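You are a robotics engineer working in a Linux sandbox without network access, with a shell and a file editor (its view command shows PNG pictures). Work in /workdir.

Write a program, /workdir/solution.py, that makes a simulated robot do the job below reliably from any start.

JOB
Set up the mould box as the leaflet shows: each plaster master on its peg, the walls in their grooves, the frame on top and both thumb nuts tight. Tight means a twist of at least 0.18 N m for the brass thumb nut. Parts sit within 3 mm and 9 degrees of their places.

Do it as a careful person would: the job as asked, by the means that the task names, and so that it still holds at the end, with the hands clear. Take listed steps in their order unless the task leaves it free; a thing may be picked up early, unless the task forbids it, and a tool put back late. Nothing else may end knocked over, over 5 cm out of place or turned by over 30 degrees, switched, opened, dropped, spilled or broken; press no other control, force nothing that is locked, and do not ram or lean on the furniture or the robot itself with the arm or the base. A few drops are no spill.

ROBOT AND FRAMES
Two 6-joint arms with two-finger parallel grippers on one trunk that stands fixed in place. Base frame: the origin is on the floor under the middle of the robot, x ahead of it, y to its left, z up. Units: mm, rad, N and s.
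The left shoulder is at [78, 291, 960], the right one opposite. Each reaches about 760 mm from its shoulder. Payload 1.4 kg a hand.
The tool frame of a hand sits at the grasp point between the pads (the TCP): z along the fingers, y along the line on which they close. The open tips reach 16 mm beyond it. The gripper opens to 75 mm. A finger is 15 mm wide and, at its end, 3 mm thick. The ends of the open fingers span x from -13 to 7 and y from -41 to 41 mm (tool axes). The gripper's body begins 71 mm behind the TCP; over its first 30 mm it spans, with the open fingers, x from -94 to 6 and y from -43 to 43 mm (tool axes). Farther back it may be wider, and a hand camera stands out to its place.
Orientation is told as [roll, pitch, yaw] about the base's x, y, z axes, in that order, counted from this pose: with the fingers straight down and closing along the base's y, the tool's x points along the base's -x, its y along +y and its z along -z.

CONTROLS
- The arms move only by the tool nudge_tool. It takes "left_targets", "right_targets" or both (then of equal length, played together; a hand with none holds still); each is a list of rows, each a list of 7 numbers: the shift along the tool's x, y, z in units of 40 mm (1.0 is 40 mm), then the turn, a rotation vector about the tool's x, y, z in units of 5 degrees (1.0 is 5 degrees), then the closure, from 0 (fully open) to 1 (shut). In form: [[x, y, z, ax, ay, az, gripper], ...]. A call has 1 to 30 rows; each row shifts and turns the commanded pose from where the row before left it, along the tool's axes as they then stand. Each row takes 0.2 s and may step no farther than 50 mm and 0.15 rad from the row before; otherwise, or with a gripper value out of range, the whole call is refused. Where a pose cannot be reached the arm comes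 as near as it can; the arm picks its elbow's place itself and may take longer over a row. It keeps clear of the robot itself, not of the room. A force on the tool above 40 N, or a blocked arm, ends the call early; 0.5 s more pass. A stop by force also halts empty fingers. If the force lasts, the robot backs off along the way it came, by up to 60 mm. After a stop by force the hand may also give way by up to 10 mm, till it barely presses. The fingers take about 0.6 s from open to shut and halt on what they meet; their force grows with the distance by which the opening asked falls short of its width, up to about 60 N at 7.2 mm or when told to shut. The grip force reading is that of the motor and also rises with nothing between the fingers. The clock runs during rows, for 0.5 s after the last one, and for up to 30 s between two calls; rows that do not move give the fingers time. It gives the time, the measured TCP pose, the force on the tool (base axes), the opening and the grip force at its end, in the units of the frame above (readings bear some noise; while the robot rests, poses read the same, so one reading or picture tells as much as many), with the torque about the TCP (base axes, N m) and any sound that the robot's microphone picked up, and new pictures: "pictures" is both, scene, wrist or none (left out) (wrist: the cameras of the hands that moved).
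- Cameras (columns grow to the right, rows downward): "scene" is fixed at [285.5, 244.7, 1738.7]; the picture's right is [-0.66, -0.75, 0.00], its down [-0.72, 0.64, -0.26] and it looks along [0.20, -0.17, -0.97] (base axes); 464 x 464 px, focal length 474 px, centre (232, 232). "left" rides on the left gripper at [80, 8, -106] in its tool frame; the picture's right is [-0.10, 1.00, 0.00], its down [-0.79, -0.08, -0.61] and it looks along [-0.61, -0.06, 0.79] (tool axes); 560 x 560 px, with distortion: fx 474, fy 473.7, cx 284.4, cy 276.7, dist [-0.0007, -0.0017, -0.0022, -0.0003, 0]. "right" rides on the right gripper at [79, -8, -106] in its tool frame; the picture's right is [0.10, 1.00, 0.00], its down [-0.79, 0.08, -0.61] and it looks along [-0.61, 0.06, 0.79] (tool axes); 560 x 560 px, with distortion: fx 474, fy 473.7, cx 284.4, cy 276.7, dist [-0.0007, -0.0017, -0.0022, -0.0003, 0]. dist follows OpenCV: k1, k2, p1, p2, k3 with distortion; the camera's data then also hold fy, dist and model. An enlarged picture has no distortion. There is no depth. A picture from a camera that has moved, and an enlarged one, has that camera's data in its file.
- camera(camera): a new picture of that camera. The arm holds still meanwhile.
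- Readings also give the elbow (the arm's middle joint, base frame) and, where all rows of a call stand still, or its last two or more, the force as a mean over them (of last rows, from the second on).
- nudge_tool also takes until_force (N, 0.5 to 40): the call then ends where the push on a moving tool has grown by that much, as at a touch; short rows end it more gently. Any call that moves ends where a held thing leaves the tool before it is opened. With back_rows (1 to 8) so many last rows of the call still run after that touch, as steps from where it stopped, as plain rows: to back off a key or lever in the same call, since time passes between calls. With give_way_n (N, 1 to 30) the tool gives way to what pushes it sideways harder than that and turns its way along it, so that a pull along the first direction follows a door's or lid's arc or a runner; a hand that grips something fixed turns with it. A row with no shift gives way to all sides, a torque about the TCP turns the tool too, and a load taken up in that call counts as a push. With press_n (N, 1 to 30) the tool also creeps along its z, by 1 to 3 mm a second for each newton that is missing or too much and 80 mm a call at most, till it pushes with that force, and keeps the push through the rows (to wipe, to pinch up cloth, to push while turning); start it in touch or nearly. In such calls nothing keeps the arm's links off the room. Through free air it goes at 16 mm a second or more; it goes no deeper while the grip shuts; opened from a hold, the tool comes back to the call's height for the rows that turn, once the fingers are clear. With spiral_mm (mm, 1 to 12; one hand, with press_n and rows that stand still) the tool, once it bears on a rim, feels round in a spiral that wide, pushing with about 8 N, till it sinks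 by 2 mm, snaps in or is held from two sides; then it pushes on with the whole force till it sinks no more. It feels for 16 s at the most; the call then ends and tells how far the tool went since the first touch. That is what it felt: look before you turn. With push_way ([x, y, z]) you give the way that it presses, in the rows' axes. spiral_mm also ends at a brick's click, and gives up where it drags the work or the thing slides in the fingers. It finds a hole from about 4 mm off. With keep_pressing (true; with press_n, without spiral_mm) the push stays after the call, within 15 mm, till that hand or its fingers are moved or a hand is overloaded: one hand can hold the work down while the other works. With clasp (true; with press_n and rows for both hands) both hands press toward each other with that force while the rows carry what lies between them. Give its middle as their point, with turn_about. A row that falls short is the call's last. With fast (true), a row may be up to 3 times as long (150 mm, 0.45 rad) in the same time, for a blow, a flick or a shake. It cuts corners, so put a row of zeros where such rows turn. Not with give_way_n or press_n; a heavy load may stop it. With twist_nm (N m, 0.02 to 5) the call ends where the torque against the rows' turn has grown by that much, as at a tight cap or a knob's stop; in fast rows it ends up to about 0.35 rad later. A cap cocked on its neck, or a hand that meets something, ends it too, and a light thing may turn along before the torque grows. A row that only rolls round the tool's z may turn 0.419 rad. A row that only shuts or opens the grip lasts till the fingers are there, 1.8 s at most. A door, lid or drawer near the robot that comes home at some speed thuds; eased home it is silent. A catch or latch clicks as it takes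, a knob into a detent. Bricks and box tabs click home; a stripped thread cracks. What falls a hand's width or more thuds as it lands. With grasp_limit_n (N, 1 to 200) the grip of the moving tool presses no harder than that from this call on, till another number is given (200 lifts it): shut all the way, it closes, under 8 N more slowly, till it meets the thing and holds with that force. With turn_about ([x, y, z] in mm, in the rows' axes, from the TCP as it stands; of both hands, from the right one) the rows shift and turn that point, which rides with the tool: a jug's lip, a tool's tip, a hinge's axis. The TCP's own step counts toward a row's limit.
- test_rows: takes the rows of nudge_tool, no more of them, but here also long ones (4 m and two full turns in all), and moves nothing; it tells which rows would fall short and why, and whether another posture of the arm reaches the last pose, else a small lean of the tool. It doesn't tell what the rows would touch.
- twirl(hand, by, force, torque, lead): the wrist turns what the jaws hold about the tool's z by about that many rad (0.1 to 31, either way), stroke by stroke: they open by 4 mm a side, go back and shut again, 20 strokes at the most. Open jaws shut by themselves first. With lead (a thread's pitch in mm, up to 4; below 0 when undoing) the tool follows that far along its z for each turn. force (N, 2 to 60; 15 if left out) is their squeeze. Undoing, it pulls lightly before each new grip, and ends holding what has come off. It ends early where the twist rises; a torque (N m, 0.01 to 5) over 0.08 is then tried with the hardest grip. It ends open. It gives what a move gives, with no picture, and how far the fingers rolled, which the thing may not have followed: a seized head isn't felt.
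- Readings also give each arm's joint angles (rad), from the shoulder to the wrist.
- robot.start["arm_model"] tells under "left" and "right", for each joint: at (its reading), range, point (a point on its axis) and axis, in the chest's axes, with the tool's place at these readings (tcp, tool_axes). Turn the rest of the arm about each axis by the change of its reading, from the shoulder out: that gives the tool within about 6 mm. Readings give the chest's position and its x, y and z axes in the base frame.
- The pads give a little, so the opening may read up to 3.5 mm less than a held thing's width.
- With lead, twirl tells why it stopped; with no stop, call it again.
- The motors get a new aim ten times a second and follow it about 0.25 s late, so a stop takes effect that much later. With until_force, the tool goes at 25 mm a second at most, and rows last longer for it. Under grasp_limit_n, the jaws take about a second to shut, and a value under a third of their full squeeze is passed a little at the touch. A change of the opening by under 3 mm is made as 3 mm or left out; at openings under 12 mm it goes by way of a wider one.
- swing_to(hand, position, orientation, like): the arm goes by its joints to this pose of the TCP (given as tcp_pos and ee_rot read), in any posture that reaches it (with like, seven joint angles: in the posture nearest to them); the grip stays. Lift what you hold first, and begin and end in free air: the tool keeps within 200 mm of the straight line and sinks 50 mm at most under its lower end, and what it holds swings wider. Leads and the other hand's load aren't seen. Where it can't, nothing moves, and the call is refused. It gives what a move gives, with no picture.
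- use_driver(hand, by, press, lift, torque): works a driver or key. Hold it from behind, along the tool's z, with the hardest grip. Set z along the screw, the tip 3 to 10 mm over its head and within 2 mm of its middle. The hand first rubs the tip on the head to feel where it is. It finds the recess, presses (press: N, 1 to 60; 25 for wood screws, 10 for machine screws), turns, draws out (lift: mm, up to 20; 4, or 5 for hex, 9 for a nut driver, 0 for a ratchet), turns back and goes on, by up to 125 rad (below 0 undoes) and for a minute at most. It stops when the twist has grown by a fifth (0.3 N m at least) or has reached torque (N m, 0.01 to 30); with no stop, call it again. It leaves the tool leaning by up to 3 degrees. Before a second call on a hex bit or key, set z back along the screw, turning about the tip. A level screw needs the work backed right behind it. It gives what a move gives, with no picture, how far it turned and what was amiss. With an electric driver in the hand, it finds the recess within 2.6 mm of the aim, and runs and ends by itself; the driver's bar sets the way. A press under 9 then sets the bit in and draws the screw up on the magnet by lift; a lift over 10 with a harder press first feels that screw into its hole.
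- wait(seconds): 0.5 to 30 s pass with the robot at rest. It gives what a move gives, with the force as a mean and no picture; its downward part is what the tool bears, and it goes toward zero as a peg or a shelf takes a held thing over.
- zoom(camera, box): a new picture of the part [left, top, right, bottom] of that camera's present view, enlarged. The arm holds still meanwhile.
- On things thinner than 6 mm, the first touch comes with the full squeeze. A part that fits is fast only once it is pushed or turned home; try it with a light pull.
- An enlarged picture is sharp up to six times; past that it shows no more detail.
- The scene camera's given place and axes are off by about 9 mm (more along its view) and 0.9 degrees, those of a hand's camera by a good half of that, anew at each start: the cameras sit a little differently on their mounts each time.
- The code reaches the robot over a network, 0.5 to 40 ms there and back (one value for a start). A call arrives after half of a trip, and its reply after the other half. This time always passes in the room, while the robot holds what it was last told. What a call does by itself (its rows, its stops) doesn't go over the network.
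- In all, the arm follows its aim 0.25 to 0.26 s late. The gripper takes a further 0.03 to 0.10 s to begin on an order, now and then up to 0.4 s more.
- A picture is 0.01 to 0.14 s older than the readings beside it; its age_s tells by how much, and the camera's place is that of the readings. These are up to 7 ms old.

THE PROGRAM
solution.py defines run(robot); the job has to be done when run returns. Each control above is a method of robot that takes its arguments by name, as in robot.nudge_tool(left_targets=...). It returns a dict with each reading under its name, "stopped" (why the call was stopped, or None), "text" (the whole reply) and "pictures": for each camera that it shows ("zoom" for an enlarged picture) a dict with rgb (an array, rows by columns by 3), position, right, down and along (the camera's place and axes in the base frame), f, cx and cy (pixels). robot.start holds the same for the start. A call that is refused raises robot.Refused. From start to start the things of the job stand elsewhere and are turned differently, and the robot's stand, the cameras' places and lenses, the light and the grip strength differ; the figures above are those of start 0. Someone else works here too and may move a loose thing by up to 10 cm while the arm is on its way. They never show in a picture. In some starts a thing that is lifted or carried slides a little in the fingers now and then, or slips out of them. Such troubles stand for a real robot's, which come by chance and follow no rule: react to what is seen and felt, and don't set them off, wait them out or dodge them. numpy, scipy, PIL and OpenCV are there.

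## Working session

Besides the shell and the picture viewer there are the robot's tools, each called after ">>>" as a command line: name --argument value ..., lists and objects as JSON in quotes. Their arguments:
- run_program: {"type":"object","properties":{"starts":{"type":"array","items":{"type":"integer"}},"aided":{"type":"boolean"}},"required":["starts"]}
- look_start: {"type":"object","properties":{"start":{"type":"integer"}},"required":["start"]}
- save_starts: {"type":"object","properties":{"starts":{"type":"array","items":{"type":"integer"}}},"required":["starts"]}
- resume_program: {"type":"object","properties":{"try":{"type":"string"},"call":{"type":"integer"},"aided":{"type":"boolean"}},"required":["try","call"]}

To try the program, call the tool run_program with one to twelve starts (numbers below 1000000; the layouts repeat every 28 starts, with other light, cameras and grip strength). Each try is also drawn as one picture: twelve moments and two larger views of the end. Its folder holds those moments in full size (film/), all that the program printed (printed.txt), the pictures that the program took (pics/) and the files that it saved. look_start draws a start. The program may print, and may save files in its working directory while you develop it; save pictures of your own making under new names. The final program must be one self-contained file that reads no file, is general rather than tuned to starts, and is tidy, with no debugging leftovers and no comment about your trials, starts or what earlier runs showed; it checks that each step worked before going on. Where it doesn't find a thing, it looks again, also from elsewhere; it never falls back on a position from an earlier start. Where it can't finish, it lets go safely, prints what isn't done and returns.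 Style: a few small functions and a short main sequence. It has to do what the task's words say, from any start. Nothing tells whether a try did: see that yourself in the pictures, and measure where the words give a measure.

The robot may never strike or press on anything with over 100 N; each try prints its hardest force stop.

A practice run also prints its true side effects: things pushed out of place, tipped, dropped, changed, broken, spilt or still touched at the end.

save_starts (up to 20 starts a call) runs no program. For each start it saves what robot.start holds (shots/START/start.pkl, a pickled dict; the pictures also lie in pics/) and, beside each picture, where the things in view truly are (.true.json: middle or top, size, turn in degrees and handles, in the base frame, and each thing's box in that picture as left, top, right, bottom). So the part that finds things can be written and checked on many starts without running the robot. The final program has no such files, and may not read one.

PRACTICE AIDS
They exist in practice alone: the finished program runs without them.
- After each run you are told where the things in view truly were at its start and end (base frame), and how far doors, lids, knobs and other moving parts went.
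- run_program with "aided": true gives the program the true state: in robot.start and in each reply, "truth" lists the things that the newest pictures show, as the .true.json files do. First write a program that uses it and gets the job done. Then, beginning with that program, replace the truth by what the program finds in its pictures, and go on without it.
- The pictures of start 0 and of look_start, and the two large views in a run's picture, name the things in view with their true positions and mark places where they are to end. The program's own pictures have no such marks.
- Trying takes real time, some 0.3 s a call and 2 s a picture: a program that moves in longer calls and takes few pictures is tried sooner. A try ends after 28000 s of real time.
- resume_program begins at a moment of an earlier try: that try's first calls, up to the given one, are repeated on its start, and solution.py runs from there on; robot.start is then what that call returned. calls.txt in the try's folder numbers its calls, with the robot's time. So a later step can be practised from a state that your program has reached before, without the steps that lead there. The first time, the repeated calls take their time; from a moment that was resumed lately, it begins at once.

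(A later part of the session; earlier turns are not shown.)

```bash
cd /workdir && cat src/f_bench.py src/g_plan.py
```

```text
# ---------------------------------------------------------------- the bench

PALM = [CORNERS * [50, 45, 15] + [-44, 0, -86], CORNERS * [55, 60, 70] + [-40, 0, -171],
        np.array([(x, y, z) for x, z in ((0, -100), (60, -90), (97, -92), (112, -111), (85, -140), (0, -140)) for y in (-32, 32)])]
TRUNK = skin(block(10, 200, 760, 1100, 110), 15)
LEAFLET = np.array([(193 * s, y, 265 * s) for s in np.linspace(0, 1, 30) for y in np.linspace(-214, 214, 37)]
                   + [(193 * s, y, z) for s in np.linspace(0, 1, 14) for z in np.arange(0, 265 * s, 15) for y in (-214, 214)])
ROOM, SEEN, NOWHERE = 640.0, 0.45, flat(-2000, 0)
STANDING = (5, 5, 0, 0, 0, 0.1)
SURVEY = [(260, 110, 990, -1.5, 0), (340, 220, 1020, -1.2, 0.2), (340, 330, 990, -1.2, 0.2), (420, 165, 1020, 0, 0.2),
          (520, 165, 990, 0, 0.4), (520, 385, 990, 0, 0.4), (420, 385, 990, 0.8, 0.2), (260, 275, 990, 1.5, 0),
          (280, 385, 990, 0.4, 0)]


class Thing:
    """A thing that rides on its base: another thing, a hand, or None for the table."""

    def __init__(self, name, shape, T, base=None):
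        self.name, self.shape = name, shape
        self.seat, self.turns, self.twist = None, 0.0, 0.0
        self.put(T, base)

    def put(self, T, base=None):
        self.base, self.local = base, inv(base.T) @ T if base else T

    @property
    def T(self):
        return self.base.T @ self.local if self.base else self.local


@functools.lru_cache(maxsize=None)
def hand_planes(width):
    return [(hull_planes(s), s.min(0), s.max(0)) for s in PALM + finger_solids(width)]


def clearance(points, T, width, load=None, enough=25.0):
    """The room between the hand at pose T, with a load given as shape and place in the hand, and all around it."""
    palm = at(T, np.concatenate(PALM))
    room = min(enough, palm[:, 2].min() - TABLE + 2, ROOM - abs(palm[:, 1]).max())
    local = at(inv(T), points)
    for planes, low, high in hand_planes(round(width)):
        near = local[((local > low - room) & (local < high + room)).all(1)]
        room = (near @ planes[:, :3].T + planes[:, 3]).max(1).min(initial=room)
    if load:
        local = at(inv(load[1]), local)
        for middle, half in load[0].boxes:
            room = (abs(local - middle) - half).max(1).min(initial=room)
    return room


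class Bench:
    """The arms and what is known of the things on the table."""

    def __init__(self, robot):
        self.arms = self.left, self.right = Arm(robot, "left"), Arm(robot, "right")
        self.things, self.fixed, self.pulled = [Thing(name, shape, NOWHERE) for name, shape in KINDS], TRUNK, 0.0
        self.plate, self.holder, self.rest, self.frame = self.things[:4]
        self.station_cost = 0.0
        for wall, y in zip(self.all_of(LONG_WALL, SHORT_WALL), SLOTS):
            wall.put(NOWHERE @ flat(0, y, 0, SLOT_FLOOR), self.holder)
        for arm in self.arms:
            arm.error[6:8] = self.left.error[6:8]
            arm.place_view(View(robot.start["pictures"][arm.name]))
            arm.ease()

    def other(self, arm):
        return self.right if arm is self.left else self.left

    def all_of(self, *shapes):
        return [t for t in self.things if t.shape in shapes]

    def loose(self):
        return [t for t in self.things if t.seat is None]

    def small(self):
        return [t for t in self.loose() if t.shape in SMALL_SHAPES]

    def open_seats(self):
        return [(shape, seat) for shape, seat in SEATS if not any(t.seat is seat for t in self.things)]

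    def riders(self, body):
        return [t for t in self.things if t.base is body]

    def load(self, arm):
        return next((t for t in self.things if t.base is arm), None)

    def points(self, *without):
        """Points on all that a hand must keep clear of."""
        return np.concatenate([self.fixed] + [at(t.T, t.shape.skin) for t in self.things if t not in without])

    def solids(self, *without):
        """What may hide edges or stand too close to them."""
        return [box_planes(t.T, box + [[0, 0, 0], [1, 1, 0]]) for t in self.things if t not in without for box in t.shape.boxes]

    def fit(self, thing, T, views, spread, reach):
        """Fits a thing, with the walls and the frame that ride on it, from a guess at its pose."""
        about = thing.base.T @ pose(PAD) if thing.base in self.arms else None
        was = thing.local
        thing.put(T, thing.base)
        riders = [(t.shape, t.local, self.solids(t)) for t in self.things if t.base is thing and t.shape not in SMALL_SHAPES]
        found = fit(thing.shape, T, views, spread, reach, self.solids(thing), about, riders)
        thing.local = was
        return found

    def park(self, arm):
        home = downward((240, 380 * arm.side, 960), 0)
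        if norm(gap(arm.tool, home)[:3]) > 30:
            self.carry(arm, home)

    def carry(self, arm, T):
        """Takes the hand to pose T over everything, no higher than it must."""
        load = self.load(arm)
        points, start = self.points(load), arm.tool
        lowest = TABLE + 32 + (start[2, 3] - load.T[2, 3] if load else 16)
        load = load and (load.shape, load.local)
        for height in np.arange(max(min(start[2, 3], T[2, 3]), lowest), 1030, 12):
            ends = [raised(U, max(height - U[2, 3], 0)) for U in (start, T)]
            poses = [arm.true_pose(q) for q in arm.arc(ends[1], ends[0], fine=3)]
            rooms = [clearance(points, U, arm.width, load) for U in [ends[0], *poses]]
            if min(rooms) >= (min(14, rooms[0] - 2, rooms[-1] - 2) if min(rooms[0], rooms[-1]) > 8 else 14):
                break
        path = (arm.line(ends[0]) if height > start[2, 3] else []) + arm.arc(ends[1], ends[0])
        arm.follow(path + (arm.line(T, ends[1]) if height > T[2, 3] else []))
        arm.ease()
        expect(norm(gap(arm.tool, T)[:3]) < 35, f"the {arm.name} hand fell short")
        note(arm.name, "carry", T[:3, 3].round(), "h", height, "room", min(rooms), "miss", gap(arm.tool, T)[:3])  #dbg

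    def look_round(self, arm):
        """Pictures of this arm's half of the table."""
        self.park(self.other(arm))
        arm.grip(JAW)
        views = []
        for x, y, z, yaw, lean in SURVEY:
            self.carry(arm, downward((x, y * arm.side, z), yaw * arm.side, lean))
            views.append(arm.look())
        arm.calibrate(views)
        return views

    def free_cells(self, *without):
        """Where on the map a thing may stand that hasn't been found."""
        cells = ((MAP > self.mat[0] - 8) & (MAP < self.mat[1] + [100, 8])).all(2)
        cells &= (abs((MAP - self.leaflet[:2, 3]) @ self.leaflet[:2, :2] - [200, 0]) > [205, 225]).any(2)
        return cells & ~covered([(t.shape, t.T) for t in self.things if t not in without], 6)

    def survey(self):
        """Looks over the whole table and finds the things that are not where they were."""
        self.find(self.look_round(self.left) + self.look_round(self.right))

    def find(self, views):
        self.mat, self.leaflet = find_mat(views), find_leaflet(views)
        self.fixed = np.r_[TRUNK, at(self.leaflet, LEAFLET)]
        T = front_ahead(find_flat(PLATE, views, TABLE, self.free_cells(*self.things))[0][0], views)
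        flipped = self.riders(self.plate) and T[:3, 0] @ self.plate.T[:3, 0] < 0
        self.confirm(self.plate, views, [T @ flat(0, 0, np.pi, 0) if flipped else T])
        if self.frame.seat is None:
            self.find_frame(views)
        if self.riders(self.holder):
            self.find_holder(views)
        for shape in (LONG_WALL, SHORT_WALL):
            walls = self.missing(views, shape)
            for wall, (T, _) in zip(walls, walls and find_flat(shape, views, TABLE, self.free_cells(*self.small()), len(walls))):
                wall.put(T)
        small = self.missing(views, *SMALL_SHAPES)
        for thing, (T, _) in zip(small, small and find_small([t.shape for t in small], views, self.free_cells(), self.solids())):
            thing.put(T)

    def confirm(self, thing, views, guesses=()):
        """Puts a thing where it fits best, of its old place and the guesses, and tells whether it shows there."""
        T, score = best(self.fit(thing, T, nearest_views(views, T), STANDING, 4) for T in [thing.T, *guesses])
        note(" there?", thing.name, gap(thing.T, T)[:3], score)  #dbg
        if score > SEEN:
            thing.put(T, thing.base)
        return score > SEEN

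    def find_frame(self, views):
        cells = self.free_cells(self.rest, *self.loose())
        cells &= ~covered([(PLATE, self.plate.T)], 6)
        if not self.confirm(self.frame, views, [find_flat(FRAME, views, TABLE + z, cells)[0][0] for z in (REST_TOP, 0)]):
            self.frame.put(NOWHERE)
        elif self.frame.base is None and self.frame.T[2, 3] > TABLE + 7:
            self.rest.put(levelled(self.frame.T, TABLE))

    def find_holder(self, views):
        """Finds the holder by the walls that stand in it."""
        walls = self.riders(self.holder)
        kin = [wall for wall in walls if wall.shape is walls[0].shape]
        found = find_flat(kin[0].shape, views, TABLE + SLOT_FLOOR, self.free_cells(self.holder, *walls, *self.small()), len(kin))
        guesses = [T @ flat(0, 0, turn, 0) @ inv(wall.local) for T, _ in found for turn in (0, np.pi) for wall in kin]
        self.confirm(self.holder, views, [T for T in guesses if T[:3, 1] @ T[:3, 3] > 0])

    def missing(self, views, *shapes):
        """The loose things of these shapes that have to be sought on the table."""
        lost = [t for t in self.loose() if t.shape in shapes and not (t.base and self.confirm(t, views))]
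        for thing in lost:
            thing.put(NOWHERE)
        return lost


# ---------------------------------------------------------------- grips and plans

Grip = collections.namedtuple("Grip", "T held width extra cost")
Plan = collections.namedtuple("Plan", "cost thing arm grip start goal")
TIPS = np.array([(6, 0, 16), (-5, 0, 16), (-11, 0, 10), (-19, 0, 0)])
PAD = np.array([-1, 0, 10])
RELEASE, MARGIN, HOPELESS = 6.0, 15.0, 20.0
SEATS = [(WALL_BLOCK, flat(-26, 17, 0, PLATE_TOP)), (DOUBLE_STEP, flat(28, 15, 0, PLATE_TOP)),
         (COLUMN, flat(24, -19, 0, PLATE_TOP)), (FLOOR, flat(-28, -16, 0, PLATE_TOP)),
         (LONG_WALL, flat(0, 39, 0, GROOVE_FLOOR)), (LONG_WALL, flat(0, -39, np.pi, GROOVE_FLOOR)),
         (SHORT_WALL, flat(-59, 0, np.pi / 2, GROOVE_FLOOR)), (SHORT_WALL, flat(59, 0, np.pi / 2, GROOVE_FLOOR)),
         (FRAME, flat(0, 0, 0, WALL_TOP)), *[(NUT, flat(x, 0, 0, FRAME_TOP + THREAD)) for x in (-STUD_X, STUD_X)]]


def grip(point, yaw, width, lean=0.0, cost=0.0, extra=20.0, skew=0.0, short=0.0):
    """A tool pose on a thing: the pads' middle is over the point and their lowest corner is at its height.

    To reach farther the pads may stop short of the point, or come askew and turn the thing as they shut.
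    """
    R = downward((0, 0, 0), 0, lean)[:3, :3]
    held = flat(*point[:2], yaw, point[2]) @ pose((-short - R[0] @ PAD, 0, -(TIPS @ R[2]).min()), R)
    return Grip(flat(0, 0, skew, 0) @ held, held, width, extra, cost + 2 * abs(lean) + 6 * abs(skew) + short / 3)


def small_grips(sides, low, high, fetching):
    grips = [grip((0, 0, low), yaw, width, lean, cost) for yaw, width, cost in sides
             for lean in ([0, -0.25, 0.25, 0.45, 0.62, 0.72] if fetching else [0])]
    return grips + [grip((0, 0, high), yaw, width, lean, cost + 1, 30, skew, short) for yaw, width, cost in sides * fetching
                    for lean in (0.62, 0.72, 0.8, 0.87, 0.91, 0.95) for skew in (0, -0.25, 0.25) for short in (0, 2)]


def all_grips(fetching):
    """For each shape, its grips apart from those that its symmetry gives."""
    quarter, both = np.pi / 2, (0, np.pi)
    return {WALL_BLOCK: small_grips([(0, 13, 0), (quarter, 38, 0.5)], 4, 9, fetching),
            DOUBLE_STEP: small_grips([(k * quarter, 25, 0.3 * (1 - k % 2)) for k in range(4)], 3, 4, fetching),
            COLUMN: small_grips([(0, 21, 0)], 6, 14, fetching),
            FLOOR: small_grips([(0, 25, 0)], 3, 4, fetching),
            NUT: small_grips([(0, 27, 0)], 5, 7, fetching),
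            LONG_WALL: [grip((5, 0, 23), np.pi, 6), grip((-5, 0, 23), 0, 6)],
            SHORT_WALL: [grip((0, 0, 28), 0, 6)],
            FRAME: [grip((0, 39.5, z), yaw, 13, 0, 2 * (z > 0)) for yaw in both for z in (-9, 1)]
            + [grip((72.5, 0, -4), quarter + yaw, 39, lean, 4) for yaw in both for lean in (0.3, 0.45, 0.6)],
            PLATE: [grip((x, 52.25 * s, 9.5), yaw, 19.5, 0, abs(x) / 50, 4.5) for x in (-45, 0, 45) for s in (1, -1) for yaw in both]
            + [grip((80.25 * s, 0, 9.5), quarter + yaw, 35.5, 0, 1, 4.5) for s in (1, -1) for yaw in both]}


SEATING_GRIPS, FETCHING_GRIPS = all_grips(False), all_grips(True)
TOP_GRIPS = {LONG_WALL: [grip((0, 0, 36), yaw, 6, extra=24) for yaw in (0, np.pi)], SHORT_WALL: [grip((0, 0, 36), 0, 6)]}


def turns(shape):
    """The turns that leave a shape as it is."""
    return flat(0, 0, np.arange(0, 2 * np.pi - 0.01, shape.period), 0)


def reach_cost(arm, T, margin=0.0):
    """What it costs to come down to tool poses: more near the end of the reach, and hopeless beyond it."""
    slack = np.minimum(arm.slack(T), arm.slack(raised(T, 50)) + 6) - margin
    return np.where(slack > 0, 4 * np.exp(-abs(slack) / 12) + 4 * np.exp(-abs(slack) / 4), HOPELESS - slack / 3)


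def least_reach_cost(arm, shape, T, g, margin=0.0):
    return np.min([reach_cost(arm, T @ turn @ g.T, margin) for turn in turns(shape)], axis=0)


def room_above(points, T, width):
    return min(clearance(points, raised(T, dz), width, enough=12) for dz in (0, 25, 60))


def effort(arm, T, width, points):
    """The cost of coming down to a tool pose among other things."""
    cost = float(reach_cost(arm, T))
    if cost >= HOPELESS:
        return cost
    room = room_above(points, T, width) if at(T, TIPS)[:, 2].min() > TABLE else 0
    return cost + (8 * np.exp(-room / 3) if room > 1.5 else HOPELESS)


def easiest(arm, shape, T, held, width, points):
    """The cost and the pose of the like-looking turn of pose T that is easiest for a grip."""
    return min(((effort(arm, T @ turn @ held, width, points), T @ turn) for turn in turns(shape)), key=lambda o: o[0])


def ways(bench, thing, T, grips, extra=12.0, without=()):
    """For each arm and grip, the cost of holding a thing at pose T, and the turn of T to take."""
    points = bench.points(thing, *without)
    for arm, g in itertools.product(bench.arms, grips[thing.shape]):
        cost, U = easiest(arm, thing.shape, T, g.T, g.width + min(g.extra, extra), points)
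        yield Plan(cost + g.cost, thing, arm, g, U, U)


def cheapest(plans):
    return min(plans, key=lambda plan: plan.cost, default=Plan(np.inf, *[None] * 5))


def direct_plan(bench, thing, goal):
    """The cheapest way to take a thing to a goal in one grip."""
    pairs = zip(ways(bench, thing, thing.T, SEATING_GRIPS), ways(bench, thing, goal, SEATING_GRIPS, RELEASE))
    return cheapest(pick._replace(cost=pick.cost + place.cost, goal=place.goal) for pick, place in pairs)


def relay_plan(bench, thing, goal, keep_clear=(), picks=None):
    """The cheapest way to take a thing to a free spot from which it can go to the goal in one grip."""
    radius, points = norm(thing.shape.size[:2]), bench.points(thing)
    taken = [(t.shape, t.T) for t in bench.things if t is not thing] + [(HOLDER, handy_holder(bench)), *keep_clear]
    free = ~covered(taken, radius + 18)
    free &= (MAP[..., 0] > bench.mat[0, 0] + radius + 5) & (MAP[..., 0] < 540) & (abs(MAP[..., 1]) < 400)
    x, y = MAP[::8, ::8][free[::8, ::8]].T
    spots = flat(x[:, None], y[:, None], np.arange(0, 2 * np.pi, np.pi / 9)).reshape(-1, 4, 4)
    crowded = cKDTree(points[:, :2]).query(spots[:, :2, 3])[0] - radius
    onward = np.min([way.cost + least_reach_cost(way.arm, thing.shape, spots, way.grip, MARGIN)
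                     for way in ways(bench, thing, goal, SEATING_GRIPS, RELEASE)], axis=0)
    onward += norm(spots[:, :2, 3] - thing.T[:2, 3]) / 200 + 12 * np.exp(-crowded / 12)
    plans = []
    for pick in picks or sorted(ways(bench, thing, thing.T, FETCHING_GRIPS), key=lambda way: way.cost)[:6]:
        tools = spots @ pick.grip.held
        costs = onward + reach_cost(pick.arm, tools) + abs(wrap(yaw_of(spots) - yaw_of(pick.start))) / 3
        for k in np.argsort(costs)[:400:10]:
            put = effort(pick.arm, tools[k], pick.grip.width + RELEASE, points)
            if max(put, pick.cost) < HOPELESS:
                plans.append(pick._replace(cost=pick.cost + costs[k] + put, goal=spots[k]))
    return cheapest(plans)


def slides(start, goals, count=9):
    """Level poses along the way from a start to each goal."""
    share = np.linspace(0, 1, count)
    x, y, z = np.moveaxis(start[:3, 3] + share[:, None] * (goals[..., None, :3, 3] - start[:3, 3]), -1, 0)
    return flat(x, y, yaw_of(start) + share * wrap(yaw_of(goals) - yaw_of(start))[..., None], z)


def room_beside(shape, poses, points):
    """How far points lie outside a shape's footprint, for each pose and point."""
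    local = (points[:, :2] - poses[..., None, :2, 3]) @ poses[..., :2, :2]
    return (abs(local) - shape.size[:2]).max(-1)


def drag_plan(bench, body, handle, goals, costs):
    """The best way to slide a body by a handle to one of the goals, and the small things that are in its way."""
    small, riders = bench.small(), [body, *bench.riders(body)]
    big = bench.points(*small, *riders)
    big = np.unique(big[big[:, 2] < TABLE + 25, :2] // 12, axis=0) * 12 + 6
    paths = slides(body.T, goals)
    room = np.array([room_beside(body.shape, path, big).min(-1, initial=99) for path in paths])
    costs = costs + 500 * (room.min(1) < np.minimum(room[:, 0] - 2, 14)) + 4 * np.exp(-room[:, -1] / 12)
    swept = room_beside(body.shape, paths, np.array([t.T[:3, 3] for t in small]).reshape(-1, 3)).min(1)
    swept = swept < [norm(t.shape.size[:2]) + 13 for t in small]
    plans, points = [], bench.points(*small, *riders)
    for way in ways(bench, handle, handle.T, SEATING_GRIPS, without=small):
        tools = paths @ inv(body.T) @ way.start @ way.grip.T
        reach = reach_cost(way.arm, tools).max(1)
        total = way.cost + costs + reach + 1.5 * swept.sum(1) + 1e3 * (np.maximum(reach, way.cost) >= HOPELESS)
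        k = total.argmin()
        if total[k] < 1e3 and room[k].min() > min(room[k, 0] - 2, 8) and min(room_above(points, T, way.grip.width + RELEASE) for T in tools[k, 1:]) > 6:
            plans.append((way._replace(cost=total[k], goal=goals[k]), list(itertools.compress(small, swept[k]))))
    return min(plans, key=lambda plan: plan[0].cost, default=(cheapest([]), []))


def holder_too_far(bench):
    """By how much the holder stands farther off than is handy."""
    distance = min(norm(bench.holder.T[:2, 3] - (50, 300 * arm.side)) for arm in bench.arms)
    return max(distance - 395, 0) if len(bench.riders(bench.holder)) > 1 else 0


def handy_holder(bench):
    return bench.holder.T @ flat(0, -holder_too_far(bench), 0, 0)


def seating_cost(bench, plates, margin=0.0):
    """For poses of the plate, what it costs to bring the parts that are not yet on it to their seats."""
    total = 0
    for shape, seat in bench.open_seats():
        thing = next(t for t in bench.loose() if t.shape is shape)
        start = handy_holder(bench) @ thing.local if thing.base is bench.holder else thing.T
        relay = 3 if shape in SMALL_SHAPES else np.inf
        total += np.min([min(least_reach_cost(arm, shape, start, g), relay) + g.cost
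                         + least_reach_cost(arm, shape, plates @ seat, g, margin) for arm in bench.arms for g in SEATING_GRIPS[shape]], axis=0)
    return total


def station_plan(bench):
    """How to slide the plate to where the hands reach all its seats well."""
    T = bench.plate.T
    x, y, turn = (a.ravel() for a in np.meshgrid(np.arange(320, 520, 20), np.arange(-20, 180, 20), np.arange(-6, 7) * 0.22))
    goals = flat(x, y, yaw_of(T) + turn)[x > bench.mat[0, 0] + 80]
    moved = norm(goals[:, :2, 3] - T[:2, 3]) / 150 + abs(wrap(yaw_of(goals) - yaw_of(T)))
    return drag_plan(bench, bench.plate, bench.plate, goals, seating_cost(bench, goals, MARGIN) + moved)


def holder_plan(bench, distance):
    """How to slide the holder along its length by about a distance, by the nearest short wall in it."""
    holder, shifts = bench.holder, distance * np.linspace(0.5, 1, 11)
    handle = min(bench.riders(holder), key=lambda t: t.local[1, 3])
    return drag_plan(bench, holder, handle, holder.T @ flat(0, shifts, 0, 0), abs(shifts - distance) / 2)
```

```bash
cd /workdir && cat src/h_skills.py src/h_znuts.py
```

```text
# ---------------------------------------------------------------- seeing from near by

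IN_HAND = (1.0, 0.3, 1.5, 0.008, 0.03, 0.015)


def sight(bench, view, thing, reach, spread=STANDING, others=()):
    """Corrects a thing's pose by a view, with other guesses if it fits poorly; tells whether it shows."""
    T, score = bench.fit(thing, thing.T, [view], spread, reach)
    if score < 0.75:
        T, score = best([(T, score + 0.03)] + [bench.fit(thing, U, [view], spread, reach) for U in others])
    note(" load" if thing.base in bench.arms else " sight", thing.name, gap(thing.T, T)[:3], np.degrees(gap(thing.T, T)[3:]), "s", score, versus(Thing(thing.name, thing.shape, T)))  #dbg
    show(view, [(thing.shape, T)], bench.solids(thing))  #dbg
    seen = score > (0.6 if thing is bench.plate else SEEN)
    if seen:
        thing.put(T, thing.base)
    return seen


def seek(bench, view, thing):
    """Finds a thing near the place where it was."""
    others = [thing.T @ flat(x, y, 0, 0) for x, y in ring(8, 6)]
    if thing.shape in SMALL_SHAPES:
        others += [thing.T @ flat(0, 0, turn, 0) for turn in np.arange(np.pi / 4, thing.shape.period - 0.01, np.pi / 4)]
    expect(sight(bench, view, thing, 5, others=others), f"the {thing.name} is not where it was", Lost)


def slid_poses(arm, T, along, down, turns):
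    """A load's pose T after it has slid in the fingers in each of these ways, and how unlikely that is."""
    pad = arm.tool @ pose(PAD)
    ahead = np.cross(pad[:3, 1], -UP)
    ways = np.array(list(itertools.product(along, down, turns)))
    turned = {turn: nudged(pad, [0, 0, 0, 0, turn, 0]) @ inv(pad) @ T for turn in turns}
    return np.array([pose(x * ahead - z * UP) @ turned[turn] for x, z, turn in ways]), abs(ways) @ [0.1, 0.006, 0.7]


def fit_load(bench, arm, view):
    """Finds by its edges how the load lies in the fingers."""
    thing = bench.load(arm)
    T, score = bench.fit(thing, thing.T, [view], IN_HAND, 2.5)
    if score < (0.65 if thing.shape in SMALL_SHAPES else 0.93):
        turns = (0,) if thing.shape in SMALL_SHAPES else (0, -0.12, 0.12) + (-0.3, 0.3) * (score < 0.7)
        guesses = slid_poses(arm, thing.T, (0,), (0, 3, 6, 9, 13), turns)[0]
        U, other = best(bench.fit(thing, U, [view], IN_HAND, 2.5) for U in guesses)
        note(" SLID" if other > max(0.6, score + 0.08) else " slid?", gap(thing.T, U)[:3], np.degrees(gap(thing.T, U)[3:]), "s", score, other)  #dbg
        if other > max(0.6, score + 0.08):
            T, score = U, other
    note(" load", thing.name, gap(thing.T, T)[:3], np.degrees(gap(thing.T, T)[3:]), "s", score, versus(Thing(thing.name, thing.shape, T)))  #dbg
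    show(view, [(thing.shape, T)], bench.solids(thing))  #dbg
    if score > SEEN:
        thing.put(T, arm)


def relief(view, points):
    """The picture's slopes at each set of points, scaled so that the product of two sets tells their likeness."""
    gy, gx = np.gradient(cv2.GaussianBlur(np.log(view.rgb.astype("f4").mean(2) + 10), (0, 0), 1.5))
    slope = np.dstack([gx, gy]) / (np.hypot(gx, gy)[..., None] + 0.01)
    values = view.sample(slope, view.project(points)).reshape(*points.shape[:-2], -1)
    values -= values.mean(-1, keepdims=True)
    return values / (norm(values)[..., None] + 1e-9)


def note_looks(thing, view):
    """Notes the pattern of a small load's face."""
    points = np.concatenate([skin(box + [[0], [0.4]], 0.8) for box in thing.shape.boxes])
    points = points[view.shows(at(thing.T, points), [box_planes(thing.T, box) for box in thing.shape.boxes])]
    points = np.random.default_rng(0).permutation(points)[:900]
    thing.looks = thing.local, points, relief(view, at(thing.T, points))


def track_load(arm, thing, view):
    """Finds by its pattern how a small load has slid since it was taken."""
    first, points, pattern = thing.looks
    poses, unlikely = slid_poses(arm, arm.tool @ first, np.arange(-3, 4) * 0.6, np.arange(-2, 24) * 0.5, np.arange(-3, 4) * 0.07)
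    likeness = relief(view, points @ poses[:, :3, :3].transpose(0, 2, 1) + poses[:, None, :3, 3]) @ pattern
    k = np.argmax(likeness - unlikely)
    note(" load" if unlikely[k] < 0.01 else " load SLID", thing.name, gap(arm.tool @ first, poses[k])[:3], np.degrees(gap(arm.tool @ first, poses[k])[3:]), "ncc", likeness[k], likeness[unlikely.argmin()], versus(Thing(thing.name, thing.shape, poses[k])))  #dbg
    if likeness[k] > 0.3:
        thing.put(poses[k], arm)
    show(view, [(thing.shape, thing.T)], ())  #dbg


def check_load(bench, arm, view):
    """Makes sure that the hand still holds its load, and finds out how it lies in the fingers."""
    thing = bench.load(arm)
    expect(arm.width > thing.width - 3, f"the {thing.name} slipped out of the fingers", Lost)
    if thing.looks:
        return track_load(arm, thing, view)
    fit_load(bench, arm, view)
    if thing.shape in SMALL_SHAPES:
        note_looks(thing, view)


# ---------------------------------------------------------------- picking and placing

def come_over(bench, arm, T):
    bench.park(bench.other(arm))
    arm.closure = 0.0
    bench.carry(arm, raised(T, 55))


def come_down(bench, plan, guide):
    """Lowers the open fingers round a thing, with a last look at it or at what it rides on."""
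    thing, arm, g = plan.thing, plan.arm, plan.grip
    points, T = bench.points(thing), thing.T @ g.T
    extra = max(g.extra * np.array([1, 0.8, 0.6]), key=lambda e: min(room_above(points, T, g.width + e), e / 2 + 0.1))
    height = next((h for h in (11, 18, 25) if clearance(points, raised(T, h), g.width + extra) > 7), 32)
    arm.closure = 1 - min(g.width + extra, JAW) / JAW
    arm.go(raised(T, height))
    arm.settle(raised(T, height), PAD, (1.5, 4.0, 0.03), 3)
    sight(bench, arm.look(), guide, 3)
    arm.settle(raised(thing.T @ g.T, height - 2), PAD, (min(extra / 7, 1.8), 4.0, 0.025), 4)
    arm.go(raised(thing.T @ g.T, 1), 6)
    arm.settle(thing.T @ g.T, PAD, (1.8, 1.3, 0.03), 3)


def grasp(bench, plan, force):
    """Shuts the fingers on a thing where it stands, and returns its pose in the hand."""
    thing, arm, g = plan.thing, plan.arm, plan.grip
    note("GRASP", thing.name, arm.name, "cost", plan.cost, "at", thing.T[:2, 3], "lean", np.arccos(-g.T[2, 2]), "to", plan.goal[:2, 3])  #dbg
    thing.put(plan.start, thing.base)
    come_over(bench, arm, thing.T @ g.T)
    seek(bench, arm.look(), thing)
    moved = gap(plan.start, thing.T)
    expect(norm(moved[:3]) < 8 and (thing.shape.period < 1 or abs(moved[5]) < 0.15), f"the {thing.name} has moved")
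    come_down(bench, plan, thing)
    miss = inv(arm.tool @ pose(PAD)) @ thing.T @ g.T @ pose(PAD)
    arm.grip(0, grasp_limit_n=force)
    note("  grasp miss", miss[:3, 3], np.degrees(rotvec(miss[:3, :3])))  #dbg
    expect(abs(arm.width - g.width) < 3.5, f"the fingers missed the {thing.name}", Lost)
    thing.width = arm.width
    squared = pose(PAD + miss[:3, 3] * [1, 0, 1], rot(rotvec(miss[:3, :3]) * [0, 1, 0]))
    return squared @ pose(-PAD) @ inv(g.held)


def pick(bench, plan):
    """Takes a thing and lifts it a little."""
    thing, arm = plan.thing, plan.arm
    thing.local, thing.base = grasp(bench, plan, 25 if thing.shape in SMALL_SHAPES else 45), arm
    thing.looks = None
    arm.go(raised(arm.tool, 24), 12)
    check_load(bench, arm, arm.look())


def let_go(arm, thing, T, base=None, extra=RELEASE):
    """Eases the arm, opens the fingers and lifts them off."""
    thing.put(T, base)
    arm.ease()
    arm.grip(arm.width + extra + 0.5)
    arm.go(raised(arm.tool, 40), 14)


def put_down(bench, plan):
    """Stands the load on the table."""
    thing, arm = plan.thing, plan.arm
    bench.carry(arm, raised(plan.goal @ inv(thing.local), 22))
    check_load(bench, arm, arm.look())
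    arm.go(raised(plan.goal @ inv(thing.local), 8))
    arm.settle(raised(plan.goal @ inv(thing.local), 6), thing.local[:3, 3], (6, 4, 0.03), 2)
    arm.go(raised(levelled(thing.T, TABLE) @ inv(thing.local), -3), 4, False)
    note("  put at height", thing.T[2, 3] - TABLE)  #dbg
    let_go(arm, thing, levelled(thing.T, TABLE), extra=12)


def slide(bench, plan, body):
    """Slides a body over the table."""
    arm = plan.arm
    grasp(bench, plan, 55)
    held, whole = inv(body.T) @ arm.tool, gap(body.T, plan.goal)
    poses = slides(body.T, plan.goal, int(norm(whole[:3]) / 12 + abs(whole[5]) / 0.1) + 3)
    arm.follow([arm.towards(T @ held) for T in poses[1:]], False)
    note("  slid; miss", gap(arm.tool, plan.goal @ held)[:3], np.degrees(gap(arm.tool, plan.goal @ held)[3:]), "F", arm.push)  #dbg
    let_go(arm, body, levelled(arm.tool @ inv(held), TABLE), extra=min(plan.grip.extra, 12))
    arm.grip(JAW)
    seek(bench, arm.look(), plan.thing)


# ---------------------------------------------------------------- seating

RIMS = {SHORT_WALL: WALL_TOP, LONG_WALL: PLATE_TOP, FRAME: STUD_TOP, NUT: STUD_TOP}


def off_seat(bench, thing, seat):
    """The shift and the turn of a thing from its seat."""
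    return gap(np.eye(4), inv(bench.plate.T @ seat) @ thing.T)


def height_over(bench, thing, seat):
    """How high the highest corner of a thing's foot is over its seat."""
    foot = np.c_[oblong(*thing.shape.size[:2]), np.zeros(4)]
    return at(inv(bench.plate.T @ seat) @ thing.T, foot)[:, 2].max()


def observe(bench, arm):
    view = arm.look()
    check_load(bench, arm, view)
    sight(bench, view, bench.plate, 3)
    return view


def lower_in(bench, arm, seat):
    """Lowers the load past the rim of its seat, stirring where it catches."""
    thing = bench.load(arm)
    rim = RIMS.get(thing.shape, PEG_TOP) - seat[2, 3]

    def goal(height):
        return pose(arm.tool[:3, 0] * offset) @ raised(bench.plate.T @ seat, height) @ inv(thing.local)

    offset = 0
    bench.carry(arm, goal(rim + 30))
    seek(bench, observe(bench, arm), bench.plate)
    for attempt, offset in enumerate((0, 0, 1, -1, 2, -2)):
        arm.go(goal(rim + 7))
        observe(bench, arm)
        arm.settle(goal(rim + 3), thing.local[:3, 3], (0.5, 1.3, 0.01), 5)
        note("  before", off_seat(bench, thing, seat)[:3], np.degrees(off_seat(bench, thing, seat)[3:]))  #dbg
        arm.go(goal(rim - 5.5), 3, False)
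        note("  landed", off_seat(bench, thing, seat)[:3], np.degrees(off_seat(bench, thing, seat)[3:]), rim - height_over(bench, thing, seat))  #dbg
        if height_over(bench, thing, seat) > rim - 3.5:
            arm.stir(goal(rim - 5.5), 0.035 + 0.005 * attempt)
        observe(bench, arm)
        note("  TRY", attempt, thing.name, off_seat(bench, thing, seat)[:3], np.degrees(off_seat(bench, thing, seat)[3:]), "depth", rim - height_over(bench, thing, seat), "F", arm.push[:3])  #dbg
        if height_over(bench, thing, seat) < rim - 2.8:
            return goal
    arm.go(goal(rim + 25))
    raise Trouble(f"the {thing.name} would not go in")


def in_place(bench, view, thing):
    """Looks how a part sits on the plate; tells whether it is in its seat."""
    wall = thing.shape in (LONG_WALL, SHORT_WALL)
    thing.put(bench.plate.T @ thing.seat, bench.plate)
    leaning = [nudged(thing.T, [0, 0, 0, roll, 0, 0]) for roll in (-0.22, -0.11, 0.11, 0.22) if wall]
    seen = sight(bench, view, thing, 3, (0.7, 0.4, 1.5, 0.1, 0.02, 0.005) if wall else (1.5, 1.5, 1.5, 0.03, 0.03, 0.05), leaning)
    off = off_seat(bench, thing, thing.seat)
    note("  SITS", thing.name, seen, off[:3], np.degrees(off[3:]), versus(thing))  #dbg
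    return seen and norm(off[:3]) < 2.8


def straighten(bench, wall):
    """Shuts the fingers on the top of a wall that leans in its groove, which stands it upright."""
    wall.put(bench.plate.T @ wall.seat, bench.plate)
    plan = cheapest(ways(bench, wall, wall.T, TOP_GRIPS))
    note("STRAIGHTEN", wall.name, plan.cost)  #dbg
    expect(plan.cost < HOPELESS, f"a leaning {wall.name} is out of reach")
    wall.put(plan.start, bench.plate)
    come_over(bench, plan.arm, wall.T @ plan.grip.T)
    seek(bench, plan.arm.look(), bench.plate)
    come_down(bench, plan, bench.plate)
    plan.arm.grip(0, grasp_limit_n=10)
    let_go(plan.arm, wall, bench.plate.T @ wall.seat, bench.plate, 12)
    return plan.arm.look()


def keep_upright(bench, view):
    """Straightens the walls that a view shows leaning."""
    for wall in (t for t in bench.all_of(LONG_WALL, SHORT_WALL) if t.seat is not None):
        for _ in range(3):
            in_place(bench, view, wall)
            if abs(wall.T[2, 1]) > 0.07:
                view = straighten(bench, wall)
                sight(bench, view, bench.plate, 4)
            else:
                break


def seat_part(bench, plan, seat):
    thing, arm = plan.thing, plan.arm
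    turned = inv(bench.plate.T) @ plan.goal
    pick(bench, plan)
    checkpoint(bench, "picked " + thing.name)  #dbg
    goal = lower_in(bench, arm, turned)
    arm.go(goal(-4), 6, False)
    for size in (0.03, 0.04):
        if height_over(bench, thing, turned) > 2.5:
            note("  stuck at", height_over(bench, thing, turned))  #dbg
            arm.stir(goal(-4), size)
    note("  down", off_seat(bench, thing, turned)[:3], np.degrees(off_seat(bench, thing, turned)[3:]), "F", arm.push[:3])  #dbg
    let_go(arm, thing, bench.plate.T @ seat, bench.plate)
    thing.seat = seat
    view = arm.look()
    sight(bench, view, bench.plate, 4)
    note("SEATED", thing.name)  #dbg
    if not in_place(bench, view, thing):
        thing.seat = None
        raise Lost(f"the {thing.name} is not in its seat")
    if bench.frame.seat is None:
        keep_upright(bench, view)


# ---------------------------------------------------------------- the thumb nuts

FREE_TURNS, MOST_TURNS, SNUG, TIGHT, ROUND_NUT = 5.0, 8.0, 0.13, 0.26, 50.0


def on_nut(nut, yaw, dz=0.0):
    return flat(*nut.T[:2, 3], yaw, nut.T[2, 3] + dz) @ SEATING_GRIPS[NUT][0].T


def widest_stroke(bench, arm, nut):
    """The yaws at which an arm's widest clockwise stroke on a nut begins and ends."""
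    points = bench.points(nut)

    def free(yaw):
        return min(arm.slack(on_nut(nut, yaw, dz)) for dz in (-30, 50)) > 3 and clearance(points, on_nut(nut, yaw, 3), ROUND_NUT) > 6

    run = max((list(run) for ok, run in itertools.groupby(np.arange(3.4, -3.4, -0.1), free) if ok), key=len, default=[0])
    return run[0], run[-1]


def round_nut(arm, nut, start, end, dz=0.0):
    return np.array([arm.towards(on_nut(nut, yaw, dz)) for yaw in np.linspace(start, end, int(abs(end - start) / 0.125) + 2)])


def take_nut(bench, arm, nut, yaw):
    """Shuts the fingers on a nut that they stand round; where the nut has moved, so has the plate."""
    view = arm.look()
    sight(bench, view, bench.plate, 3)
    local, was = nut.local, nut.T
    seek(bench, view, nut)
    bench.plate.put(pose(gap(was, nut.T)[:3]) @ bench.plate.T)
    nut.local = local
    nutline(bench, arm, nut, nut.seat, "nut")  #dbg
    arm.settle(on_nut(nut, yaw), PAD, (1.0, 1.3, 0.03), 4)
    arm.grip(0, grasp_limit_n=55)
    expect(abs(arm.width - 26.5) < 3, "the fingers missed a thumb nut", Lost)


def stroke(arm, nut, yaw, last, twist):
    """Turns a nut toward the last yaw or till it takes a twist, pressing the plate to the table; returns the yaw reached."""
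    depth, felt = 0.0, [0.0, 0.0 if nut.turns < FREE_TURNS - 1 else 0.1]
    while yaw > last + 0.01 and nut.twist < twist:
        press, step = (24, 0.15) if max(felt[-2:]) > 0.08 else (12, 0.6)
        while arm.push[2] < press - 5 and depth < 2.2 * press:
            depth += min(press - arm.push[2], 15)
            arm.grind(round_nut(arm, nut, yaw, yaw, -depth))
        step = min(step, yaw - last)
        arm.grind(round_nut(arm, nut, yaw, yaw - step, -depth))
        yaw, nut.turns = yaw - step, nut.turns + step / (2 * np.pi)
        if nut.turns < FREE_TURNS - 1:
            arm.idle_twists.append(arm.push[5])
        felt.append(arm.push[5] - np.median(arm.idle_twists))
        nut.twist = min(felt[-2:]) if len(felt) > 3 else 0.0
    note("  NUT turns", nut.turns, "depth", depth, "F", arm.push[:3], "idle", np.median(arm.idle_twists), (np.array(felt[2:]) * 100).astype(int))  #dbg
    arm.ease()
    arm.grip(ROUND_NUT)
    nut.local = raised(nut.seat, -min(nut.turns, THREAD))
    return yaw


def screw(bench, nut, turns, twist):
    """Screws a nut down, stroke by stroke, till it has made so many turns or takes a twist."""
    strokes = {arm: widest_stroke(bench, arm, nut) for arm in bench.arms}
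    arm = max(strokes, key=lambda a: np.ptp(strokes[a]))
    first, last = strokes[arm]
    note("NUT", arm.name, first, last)  #dbg
    expect(first > last, "a thumb nut is out of reach")
    come_over(bench, arm, on_nut(nut, first))
    seek(bench, arm.look(), bench.plate)
    arm.closure = 1 - ROUND_NUT / JAW
    arm.go(on_nut(nut, first, 18))
    arm.go(on_nut(nut, first), 6)
    while True:
        take_nut(bench, arm, nut, first)
        yaw = stroke(arm, nut, first, max(last, first - 2 * np.pi * (turns - nut.turns)), twist)
        if nut.twist >= twist or nut.turns > turns - 0.02:
            return arm.go(raised(arm.tool, 40), 14)
        arm.follow(round_nut(arm, nut, yaw, first)[1:])


def tighten(bench):
    """Runs both nuts down before either is drawn tight, since one alone would lever the frame up."""
    a, b = bench.all_of(NUT)
    for nut, turns, twist in ((a, FREE_TURNS, SNUG), (b, MOST_TURNS, SNUG), (a, MOST_TURNS, TIGHT), (b, MOST_TURNS, TIGHT)):
        if nut.twist < twist and nut.turns < turns - 0.02:
            screw(bench, nut, turns, twist)
            checkpoint(bench, "screwed")  #dbg
        if turns == MOST_TURNS and nut.twist < twist:
            nut.turns = FREE_TURNS
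            raise Trouble("a thumb nut does not draw tight")
```

```bash
cd /workdir && cat src/i_main.py src/dbg.py dev/build.sh dev/e15.py dev/k.sh dev/f.sh dev/o.py dev/ed.py; ls dev; ls
```

```text
# ---------------------------------------------------------------- the job

MOST_TROUBLES = 12


def relay(bench, plan):
    expect(plan.arm, "a part is out of reach", Lost)
    pick(bench, plan)
    put_down(bench, plan)


def drag(bench, body, planner, plate=None):
    """Takes the small things out of a body's way and slides it."""
    plan, in_the_way = planner()
    for _ in range(6):
        if in_the_way:
            thing = min(in_the_way, key=lambda t: t.T[0, 3])
            seat = next(seat for shape, seat in bench.open_seats() if shape is thing.shape)
            goal = (plan.goal if body is bench.plate else bench.plate.T) @ seat
            relay(bench, relay_plan(bench, thing, goal, [(body.shape, T) for T in slides(body.T, plan.goal)]))
            plan, in_the_way = planner()
    expect(plan.arm and not in_the_way, f"the {body.name} can't be moved")
    slide(bench, plan, body)


def slide_holder(bench, distance):
    before = bench.holder.T
    drag(bench, bench.holder, lambda: holder_plan(bench, distance))
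    bench.pulled -= (inv(before) @ bench.holder.T)[1, 3]


def bring_plate(bench):
    """Slides the plate to where the hands reach it well, unless it stands there."""
    for _ in range(3):
        cost = seating_cost(bench, bench.plate.T, MARGIN / 2)
        if cost < bench.station_cost + 3 or cost < station_plan(bench)[0].cost + 0.5:
            bench.station_cost = min(cost, HOPELESS / 2)
            return
        drag(bench, bench.plate, lambda: station_plan(bench))


def fetch(bench, shape, seat):
    """Brings a part of this shape within reach of one grip from its seat, and returns that plan."""
    parts = [t for t in bench.loose() if t.shape is shape]
    if shape is SHORT_WALL and len(parts) == 1 and parts[0].base is bench.holder and bench.pulled > 15:
        slide_holder(bench, bench.pulled)
    if shape is SHORT_WALL and bench.pulled > 15:
        parts = [max(parts, key=lambda t: t.T[0, 3])]
    for _ in range(3):
        plan = cheapest(direct_plan(bench, t, bench.plate.T @ seat) for t in parts)
        if plan.cost < (5 if shape in SMALL_SHAPES else HOPELESS if shape is FRAME else 10):
            break
        detour = relay_plan(bench, plan.thing, bench.plate.T @ seat)
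        if holder_too_far(bench) > 25 and (plan.thing.base is bench.holder or plan.cost > HOPELESS and not detour.arm):
            slide_holder(bench, -holder_too_far(bench))
        elif plan.cost > HOPELESS or shape in SMALL_SHAPES and detour.cost < plan.cost:
            relay(bench, detour)
        else:
            break
    plan = cheapest(direct_plan(bench, t, bench.plate.T @ seat) for t in parts)
    expect(plan.cost < HOPELESS, f"the {plan.thing.name} is out of reach")
    return plan


def free_hand(bench, arm):
    """Stands down what a hand still holds, and lifts the open hand clear."""
    thing = bench.load(arm)
    if thing and arm.width > thing.width - 3:
        seat = next(seat for shape, seat in bench.open_seats() if shape is thing.shape)
        held = Plan(0, thing, arm, Grip(None, inv(thing.local), thing.width, 0, 0), thing.T, None)
        plan = relay_plan(bench, thing, bench.plate.T @ seat, picks=[held])
        if plan.arm:
            return put_down(bench, plan)
    if thing:
        thing.put(NOWHERE)
    arm.grip(min(arm.width + 12, JAW))
    arm.go(raised(arm.tool, max(TABLE + 120 - arm.tool[2, 3], 0)))


def next_step(bench):
    shape, seat = bench.open_seats()[0]
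    if not any(t.shape is LONG_WALL for t in bench.riders(bench.plate)):
        bring_plate(bench)
    seat_part(bench, fetch(bench, shape, seat), seat)
    checkpoint(bench, "seated")  #dbg


def work(bench, lost=True):
    """Fills the seats in the leaflet's order, looking round again whenever a thing is lost."""
    troubles = 0
    while bench.open_seats() and troubles < MOST_TROUBLES:
        try:
            if troubles:
                for arm in bench.arms:
                    free_hand(bench, arm)
            if lost:
                bench.survey()
                checkpoint(bench, "survey")  #dbg
            lost = False
            while len(bench.open_seats()) > STOP_AT:
                next_step(bench)
            return
        except Trouble as trouble:
            note("TROUBLE", str(trouble))  #dbg
            checkpoint(bench, "trouble")  #dbg
            print(f"Trying again: {trouble}.")
            troubles, lost = troubles + 1, lost or isinstance(trouble, Lost)
import pickle, time
np.set_printoptions(precision=1, suppress=True, linewidth=220)
_LOG = open("log.txt", "w")
_V = []
_MOVES = []
_ROBOT = []
def note(*a):
    f = lambda x: round(float(x), 2) if isinstance(x, (float, np.floating)) else "(" + ",".join("%g" % (round(float(v), 1) + 0) for v in x) + ")" if isinstance(x, np.ndarray) and x.ndim == 1 else x
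    print("%d" % _ROBOT[0].calls if _ROBOT else "", *map(f, a), file=_LOG, flush=True)
def keep_view(arm, view, before, found):
    n = len(_V); _V.append(1); view.n = n
    cv2.imwrite(f"v{n:03d}.png", view.rgb[:, :, ::-1])
    pickle.dump(dict(K=view.K, dist=view.dist, T=view.T, name=arm.name, q=arm.q, width=arm.width, tool=arm.tool, mount=arm.mount, told=arm.told,
                     found=found is not None, truth=_ROBOT[0].truth if _ROBOT else None), open(f"v{n:03d}.pkl", "wb"))
    g = gap(before, view.T)
    if view.f < 500: note(" VIEW", n, "" if found else "NOGRID", gap(before @ inv(arm.mount), arm.tool)[:3])
class Spy:
    def __init__(s, robot):
        s.robot, s.calls, s.t, s.start, s.Refused = robot, 0, robot.start["t"], robot.start, robot.Refused
        s.truth = robot.start.get("truth"); _ROBOT[:] = [s]
    def __getattr__(s, name):
        def call(**k):
            r = getattr(s.robot, name)(**k); s.calls += 1; s.t = r.get("t", s.t)
            if r.get("truth") and r.get("pictures"): s.truth = r["truth"]
            odd = [l for l in r["text"].split("\n") if not l.startswith(("left_", "right_", "t:", "chest", "truth", "stops so far")) and "joints allow" not in l]
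            if name not in ("camera", "zoom") and (odd or r.get("stopped")): note("TEXT", name, odd)
            return r
        return call
def truly(name, k=0):
    t = [t for t in _ROBOT[0].truth or [] if name in t["name"]]
    return t[k] if len(t) > k else None

import os, sys
def save(b, name):
    shapes = {id(v): k for k, v in globals().items() if isinstance(v, Shape)}
    ref = lambda o: None if o is None else o.name if isinstance(o, Arm) else b.things.index(o)
    st = dict(arms=[{k: v for k, v in a.__dict__.items() if k != "robot"} for a in b.arms],
              things=[(t.name, shapes[id(t.shape)], t.local, ref(t.base), {k: v for k, v in t.__dict__.items() if k not in ("name", "shape", "local", "base")}) for t in b.things],
              rest={k: v for k, v in b.__dict__.items() if isinstance(v, (np.ndarray, float))}, named={k: b.things.index(v) for k, v in b.__dict__.items() if isinstance(v, Thing)}, calls=_ROBOT[0].calls)
    pickle.dump(st, open(f"ck_{_ROBOT[0].calls}.pkl", "wb")); note("CHECKPOINT", name); pickle.dump(_MOVES, open("moves.pkl", "wb"))
def restore(robot, path):
    st = pickle.load(open(path, "rb")); b = Bench.__new__(Bench); b.arms = []
    for d in st["arms"]:
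        a = Arm.__new__(Arm); a.lead, a.kick = 0.8 * STICTION, STICTION.copy(); a.__dict__.update(d); a.robot = robot; b.arms.append(a)
    b.arms = b.left, b.right = tuple(b.arms); b.pulled = 0.0; b.__dict__.update(st["rest"])
    b.things = [Thing(n, globals()[s], T) for n, s, T, _, _ in st["things"]]
    for t, (*_, r, extra) in zip(b.things, st["things"]):
        t.base = None if r is None else getattr(b, r) if isinstance(r, str) else b.things[r]; t.__dict__.update(extra)
        if t.seat is not None: t.seat = next(s for sh, s in SEATS if sh is t.shape and np.allclose(s[:2], t.seat[:2]))
    for k, i in st["named"].items(): setattr(b, k, b.things[i])
    if robot: robot.calls = st["calls"]
    return b
def show(view, items, solids=()):
    pickle.dump([([k for k, v in globals().items() if v is sh][0], T, visible_edges(sh, T, view, solids)) for sh, T in items], open(f"o{view.n:03d}_{len(os.listdir('.'))}.pkl", "wb"))
def versus(thing):
    key = {"plate": "plate", "long wall": "long mould", "short wall": "short mould", "column": "column", "frame": "clamping"}.get(thing.name, thing.name)
    c = [t for t in _ROBOT[0].truth or [] if key in t["name"] and "centre" in t]
    if not c: return "-"
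    mid = at(thing.T, [0, 0, thing.shape.size[2] / 2]) - [-12.3, 15.3, 0]
    t = min(c, key=lambda t: norm(mid - t["centre"]))
    return "T[%.1f,%.1f,%.1f y%.0f t%s]" % (*(mid - t["centre"]), np.degrees(wrap(yaw_of(thing.T) - np.radians(t.get("yaw", 0)), thing.shape.period)), t.get("tilt"))
def here(): return os.getcwd().split("start")[-1].split("_")[0]
def checkpoint(b,name): save(b,name)
def nutline(b,arm,thing,turned,tag):
    if not _ROBOT[0].truth: return
    t=min([t for t in _ROBOT[0].truth if 'nut' in t['name']],key=lambda t:norm(np.subtract(t['centre'],at(b.plate.T@turned,[0,0,7]))));p=truly('plate')
    note(tag,'nut',t['centre'],t['yaw'],'tilt',t['tilt'],t['foot_top_z'],'plate',p and (p['centre'][:2],p['yaw']),'tool',gap(b.plate.T@turned,arm.tool)[:3],'q5',arm.q[5],'F',arm.push[:3],'Mz %.2f'%arm.push[5],'t',_ROBOT[0].t)
#!/bin/bash
# build.sh [experiment file] : dev build with logging;  build.sh final : the clean program
cd /workdir
if [ "$1" = final ]; then cat src/[a-z]_*.py | grep -v '#dbg$' > solution.py
else cat src/[a-z]_*.py src/dbg.py $1 > solution.py; fi
python3 -m py_compile solution.py && rm -rf __pycache__
STOP_AT=2;MOST_TROUBLES=3
def run(robot):
    robot=Spy(robot);b=Bench(robot);work(b);save(b,'end')
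#!/bin/bash
# k.sh run [from to] : key lines, or all lines between two calls
d=$(ls -d /workdir/runs/$1* | head -1)
if [ -z "$2" ]; then grep -E "GRASP|TRY|SITS|STRAIGHT|TROUBLE|TEXT|STOP|SLID|stuck|unseen|slid;|NOGRID|NUT|RECOVER" $d/log.txt | cut -c1-${W:-150}
else awk -v a=$2 -v b=$3 '$1>=a && $1<=b' $d/log.txt | grep -v -E "${X:-pulse|CHECK}" | cut -c1-${W:-150}; fi
#!/bin/bash
# f.sh run k : the log from the last GRASP before the k-th TROUBLE up to it
d=$(ls -d /workdir/runs/$1 | head -1)
n=$(grep -n TROUBLE $d/log.txt | sed -n ${2}p | cut -d: -f1); m=$(head -$n $d/log.txt | grep -n -E "GRASP|STRAIGHTEN" | tail -1 | cut -d: -f1)
sed -n "${m},${n}p" $d/log.txt | grep -v -E "${X:-CHECK}" | tail -${N:-40} | cut -c1-${W:-130}
# o.py run cols size n[:k[:which]] ... : views with the fitted edges; k = enlargement round fit number which
exec(open('/workdir/dev/lib.py').read())
R=glob.glob('/workdir/runs/'+sys.argv[1])[0];S=int(sys.argv[3]);ims=[]
for a in sys.argv[4:]:
    n,k,w=(a.split(':')+['1','-1'][len(a.split(':'))-1:])[:3];n,k,w=int(n),float(k),int(w);v=load(R,n)
    it=[x for f in sorted(glob.glob(f'{R}/o{n:03d}_*.pkl'),key=lambda f:int(f.split('_')[-1][:-4])) for x in pickle.load(open(f,'rb'))]
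    P=[v.project(at(T,globals()[s].edges[m[:len(globals()[s].edges)] if len(m)==len(globals()[s].edges) else slice(None),0])) for s,T,m in it]
    b=int(560/k);c=np.median(P[w],0) if P and len(P[w]) else np.array([280,200]);o=(c-b/2).astype(int).clip(0,560-b)
    im=cv2.resize(v.rgb[o[1]:o[1]+b,o[0]:o[0]+b,::-1],(S,S),interpolation=cv2.INTER_CUBIC if S>b else cv2.INTER_AREA)
    for j,p in enumerate(P):
        for q in (p-o+.5)*S/b-.5: cv2.circle(im,tuple((q*16).round().astype(int).tolist()),12,[(0,0,255),(0,255,0),(255,0,255),(0,255,255)][j%4],-1,cv2.LINE_AA,4)
    cv2.putText(im,str(n),(4,16),0,.55,(0,255,255),1);ims.append(im)
tile(ims,int(sys.argv[2]))
def sub(path,old,new):
    path='/workdir/src/'+path;s=open(path).read();assert s.count(old)>=1,(path,old);open(path,'w').write(s.replace(old,new))
def between(path,a,b,new):
    path='/workdir/src/'+path;s=open(path).read();i=s.index(a);j=s.index(b,i+1) if b else len(s);open(path,'w').write(s[:i]+new+s[j:])
base0.py
build.sh
e1.py
e10.py
e11.py
e12.py
e13.py
e14.py
e15.py
e16.py
e17.py
e2.py
e3.py
e4.py
e5.py
e6.py
e7.py
e8.py
e9.py
ed.py
f.sh
grid.py
k.sh
kin.py
lay.py
lay2.py
lib.py
m.py
m2.py
meas.py
mont.py
nutlog.py
o.py
pl.py
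rect.py
sim.py
slid.py
st.py
t1.py
t10.py
t11.py
t2.py
t3.py
t4.py
t5.py
t6.py
t7.py
t8.py
t9.py
tfind.py
truth.py
bak
data
dev
pics
runs
shots
solution.py
src
start0
v
```

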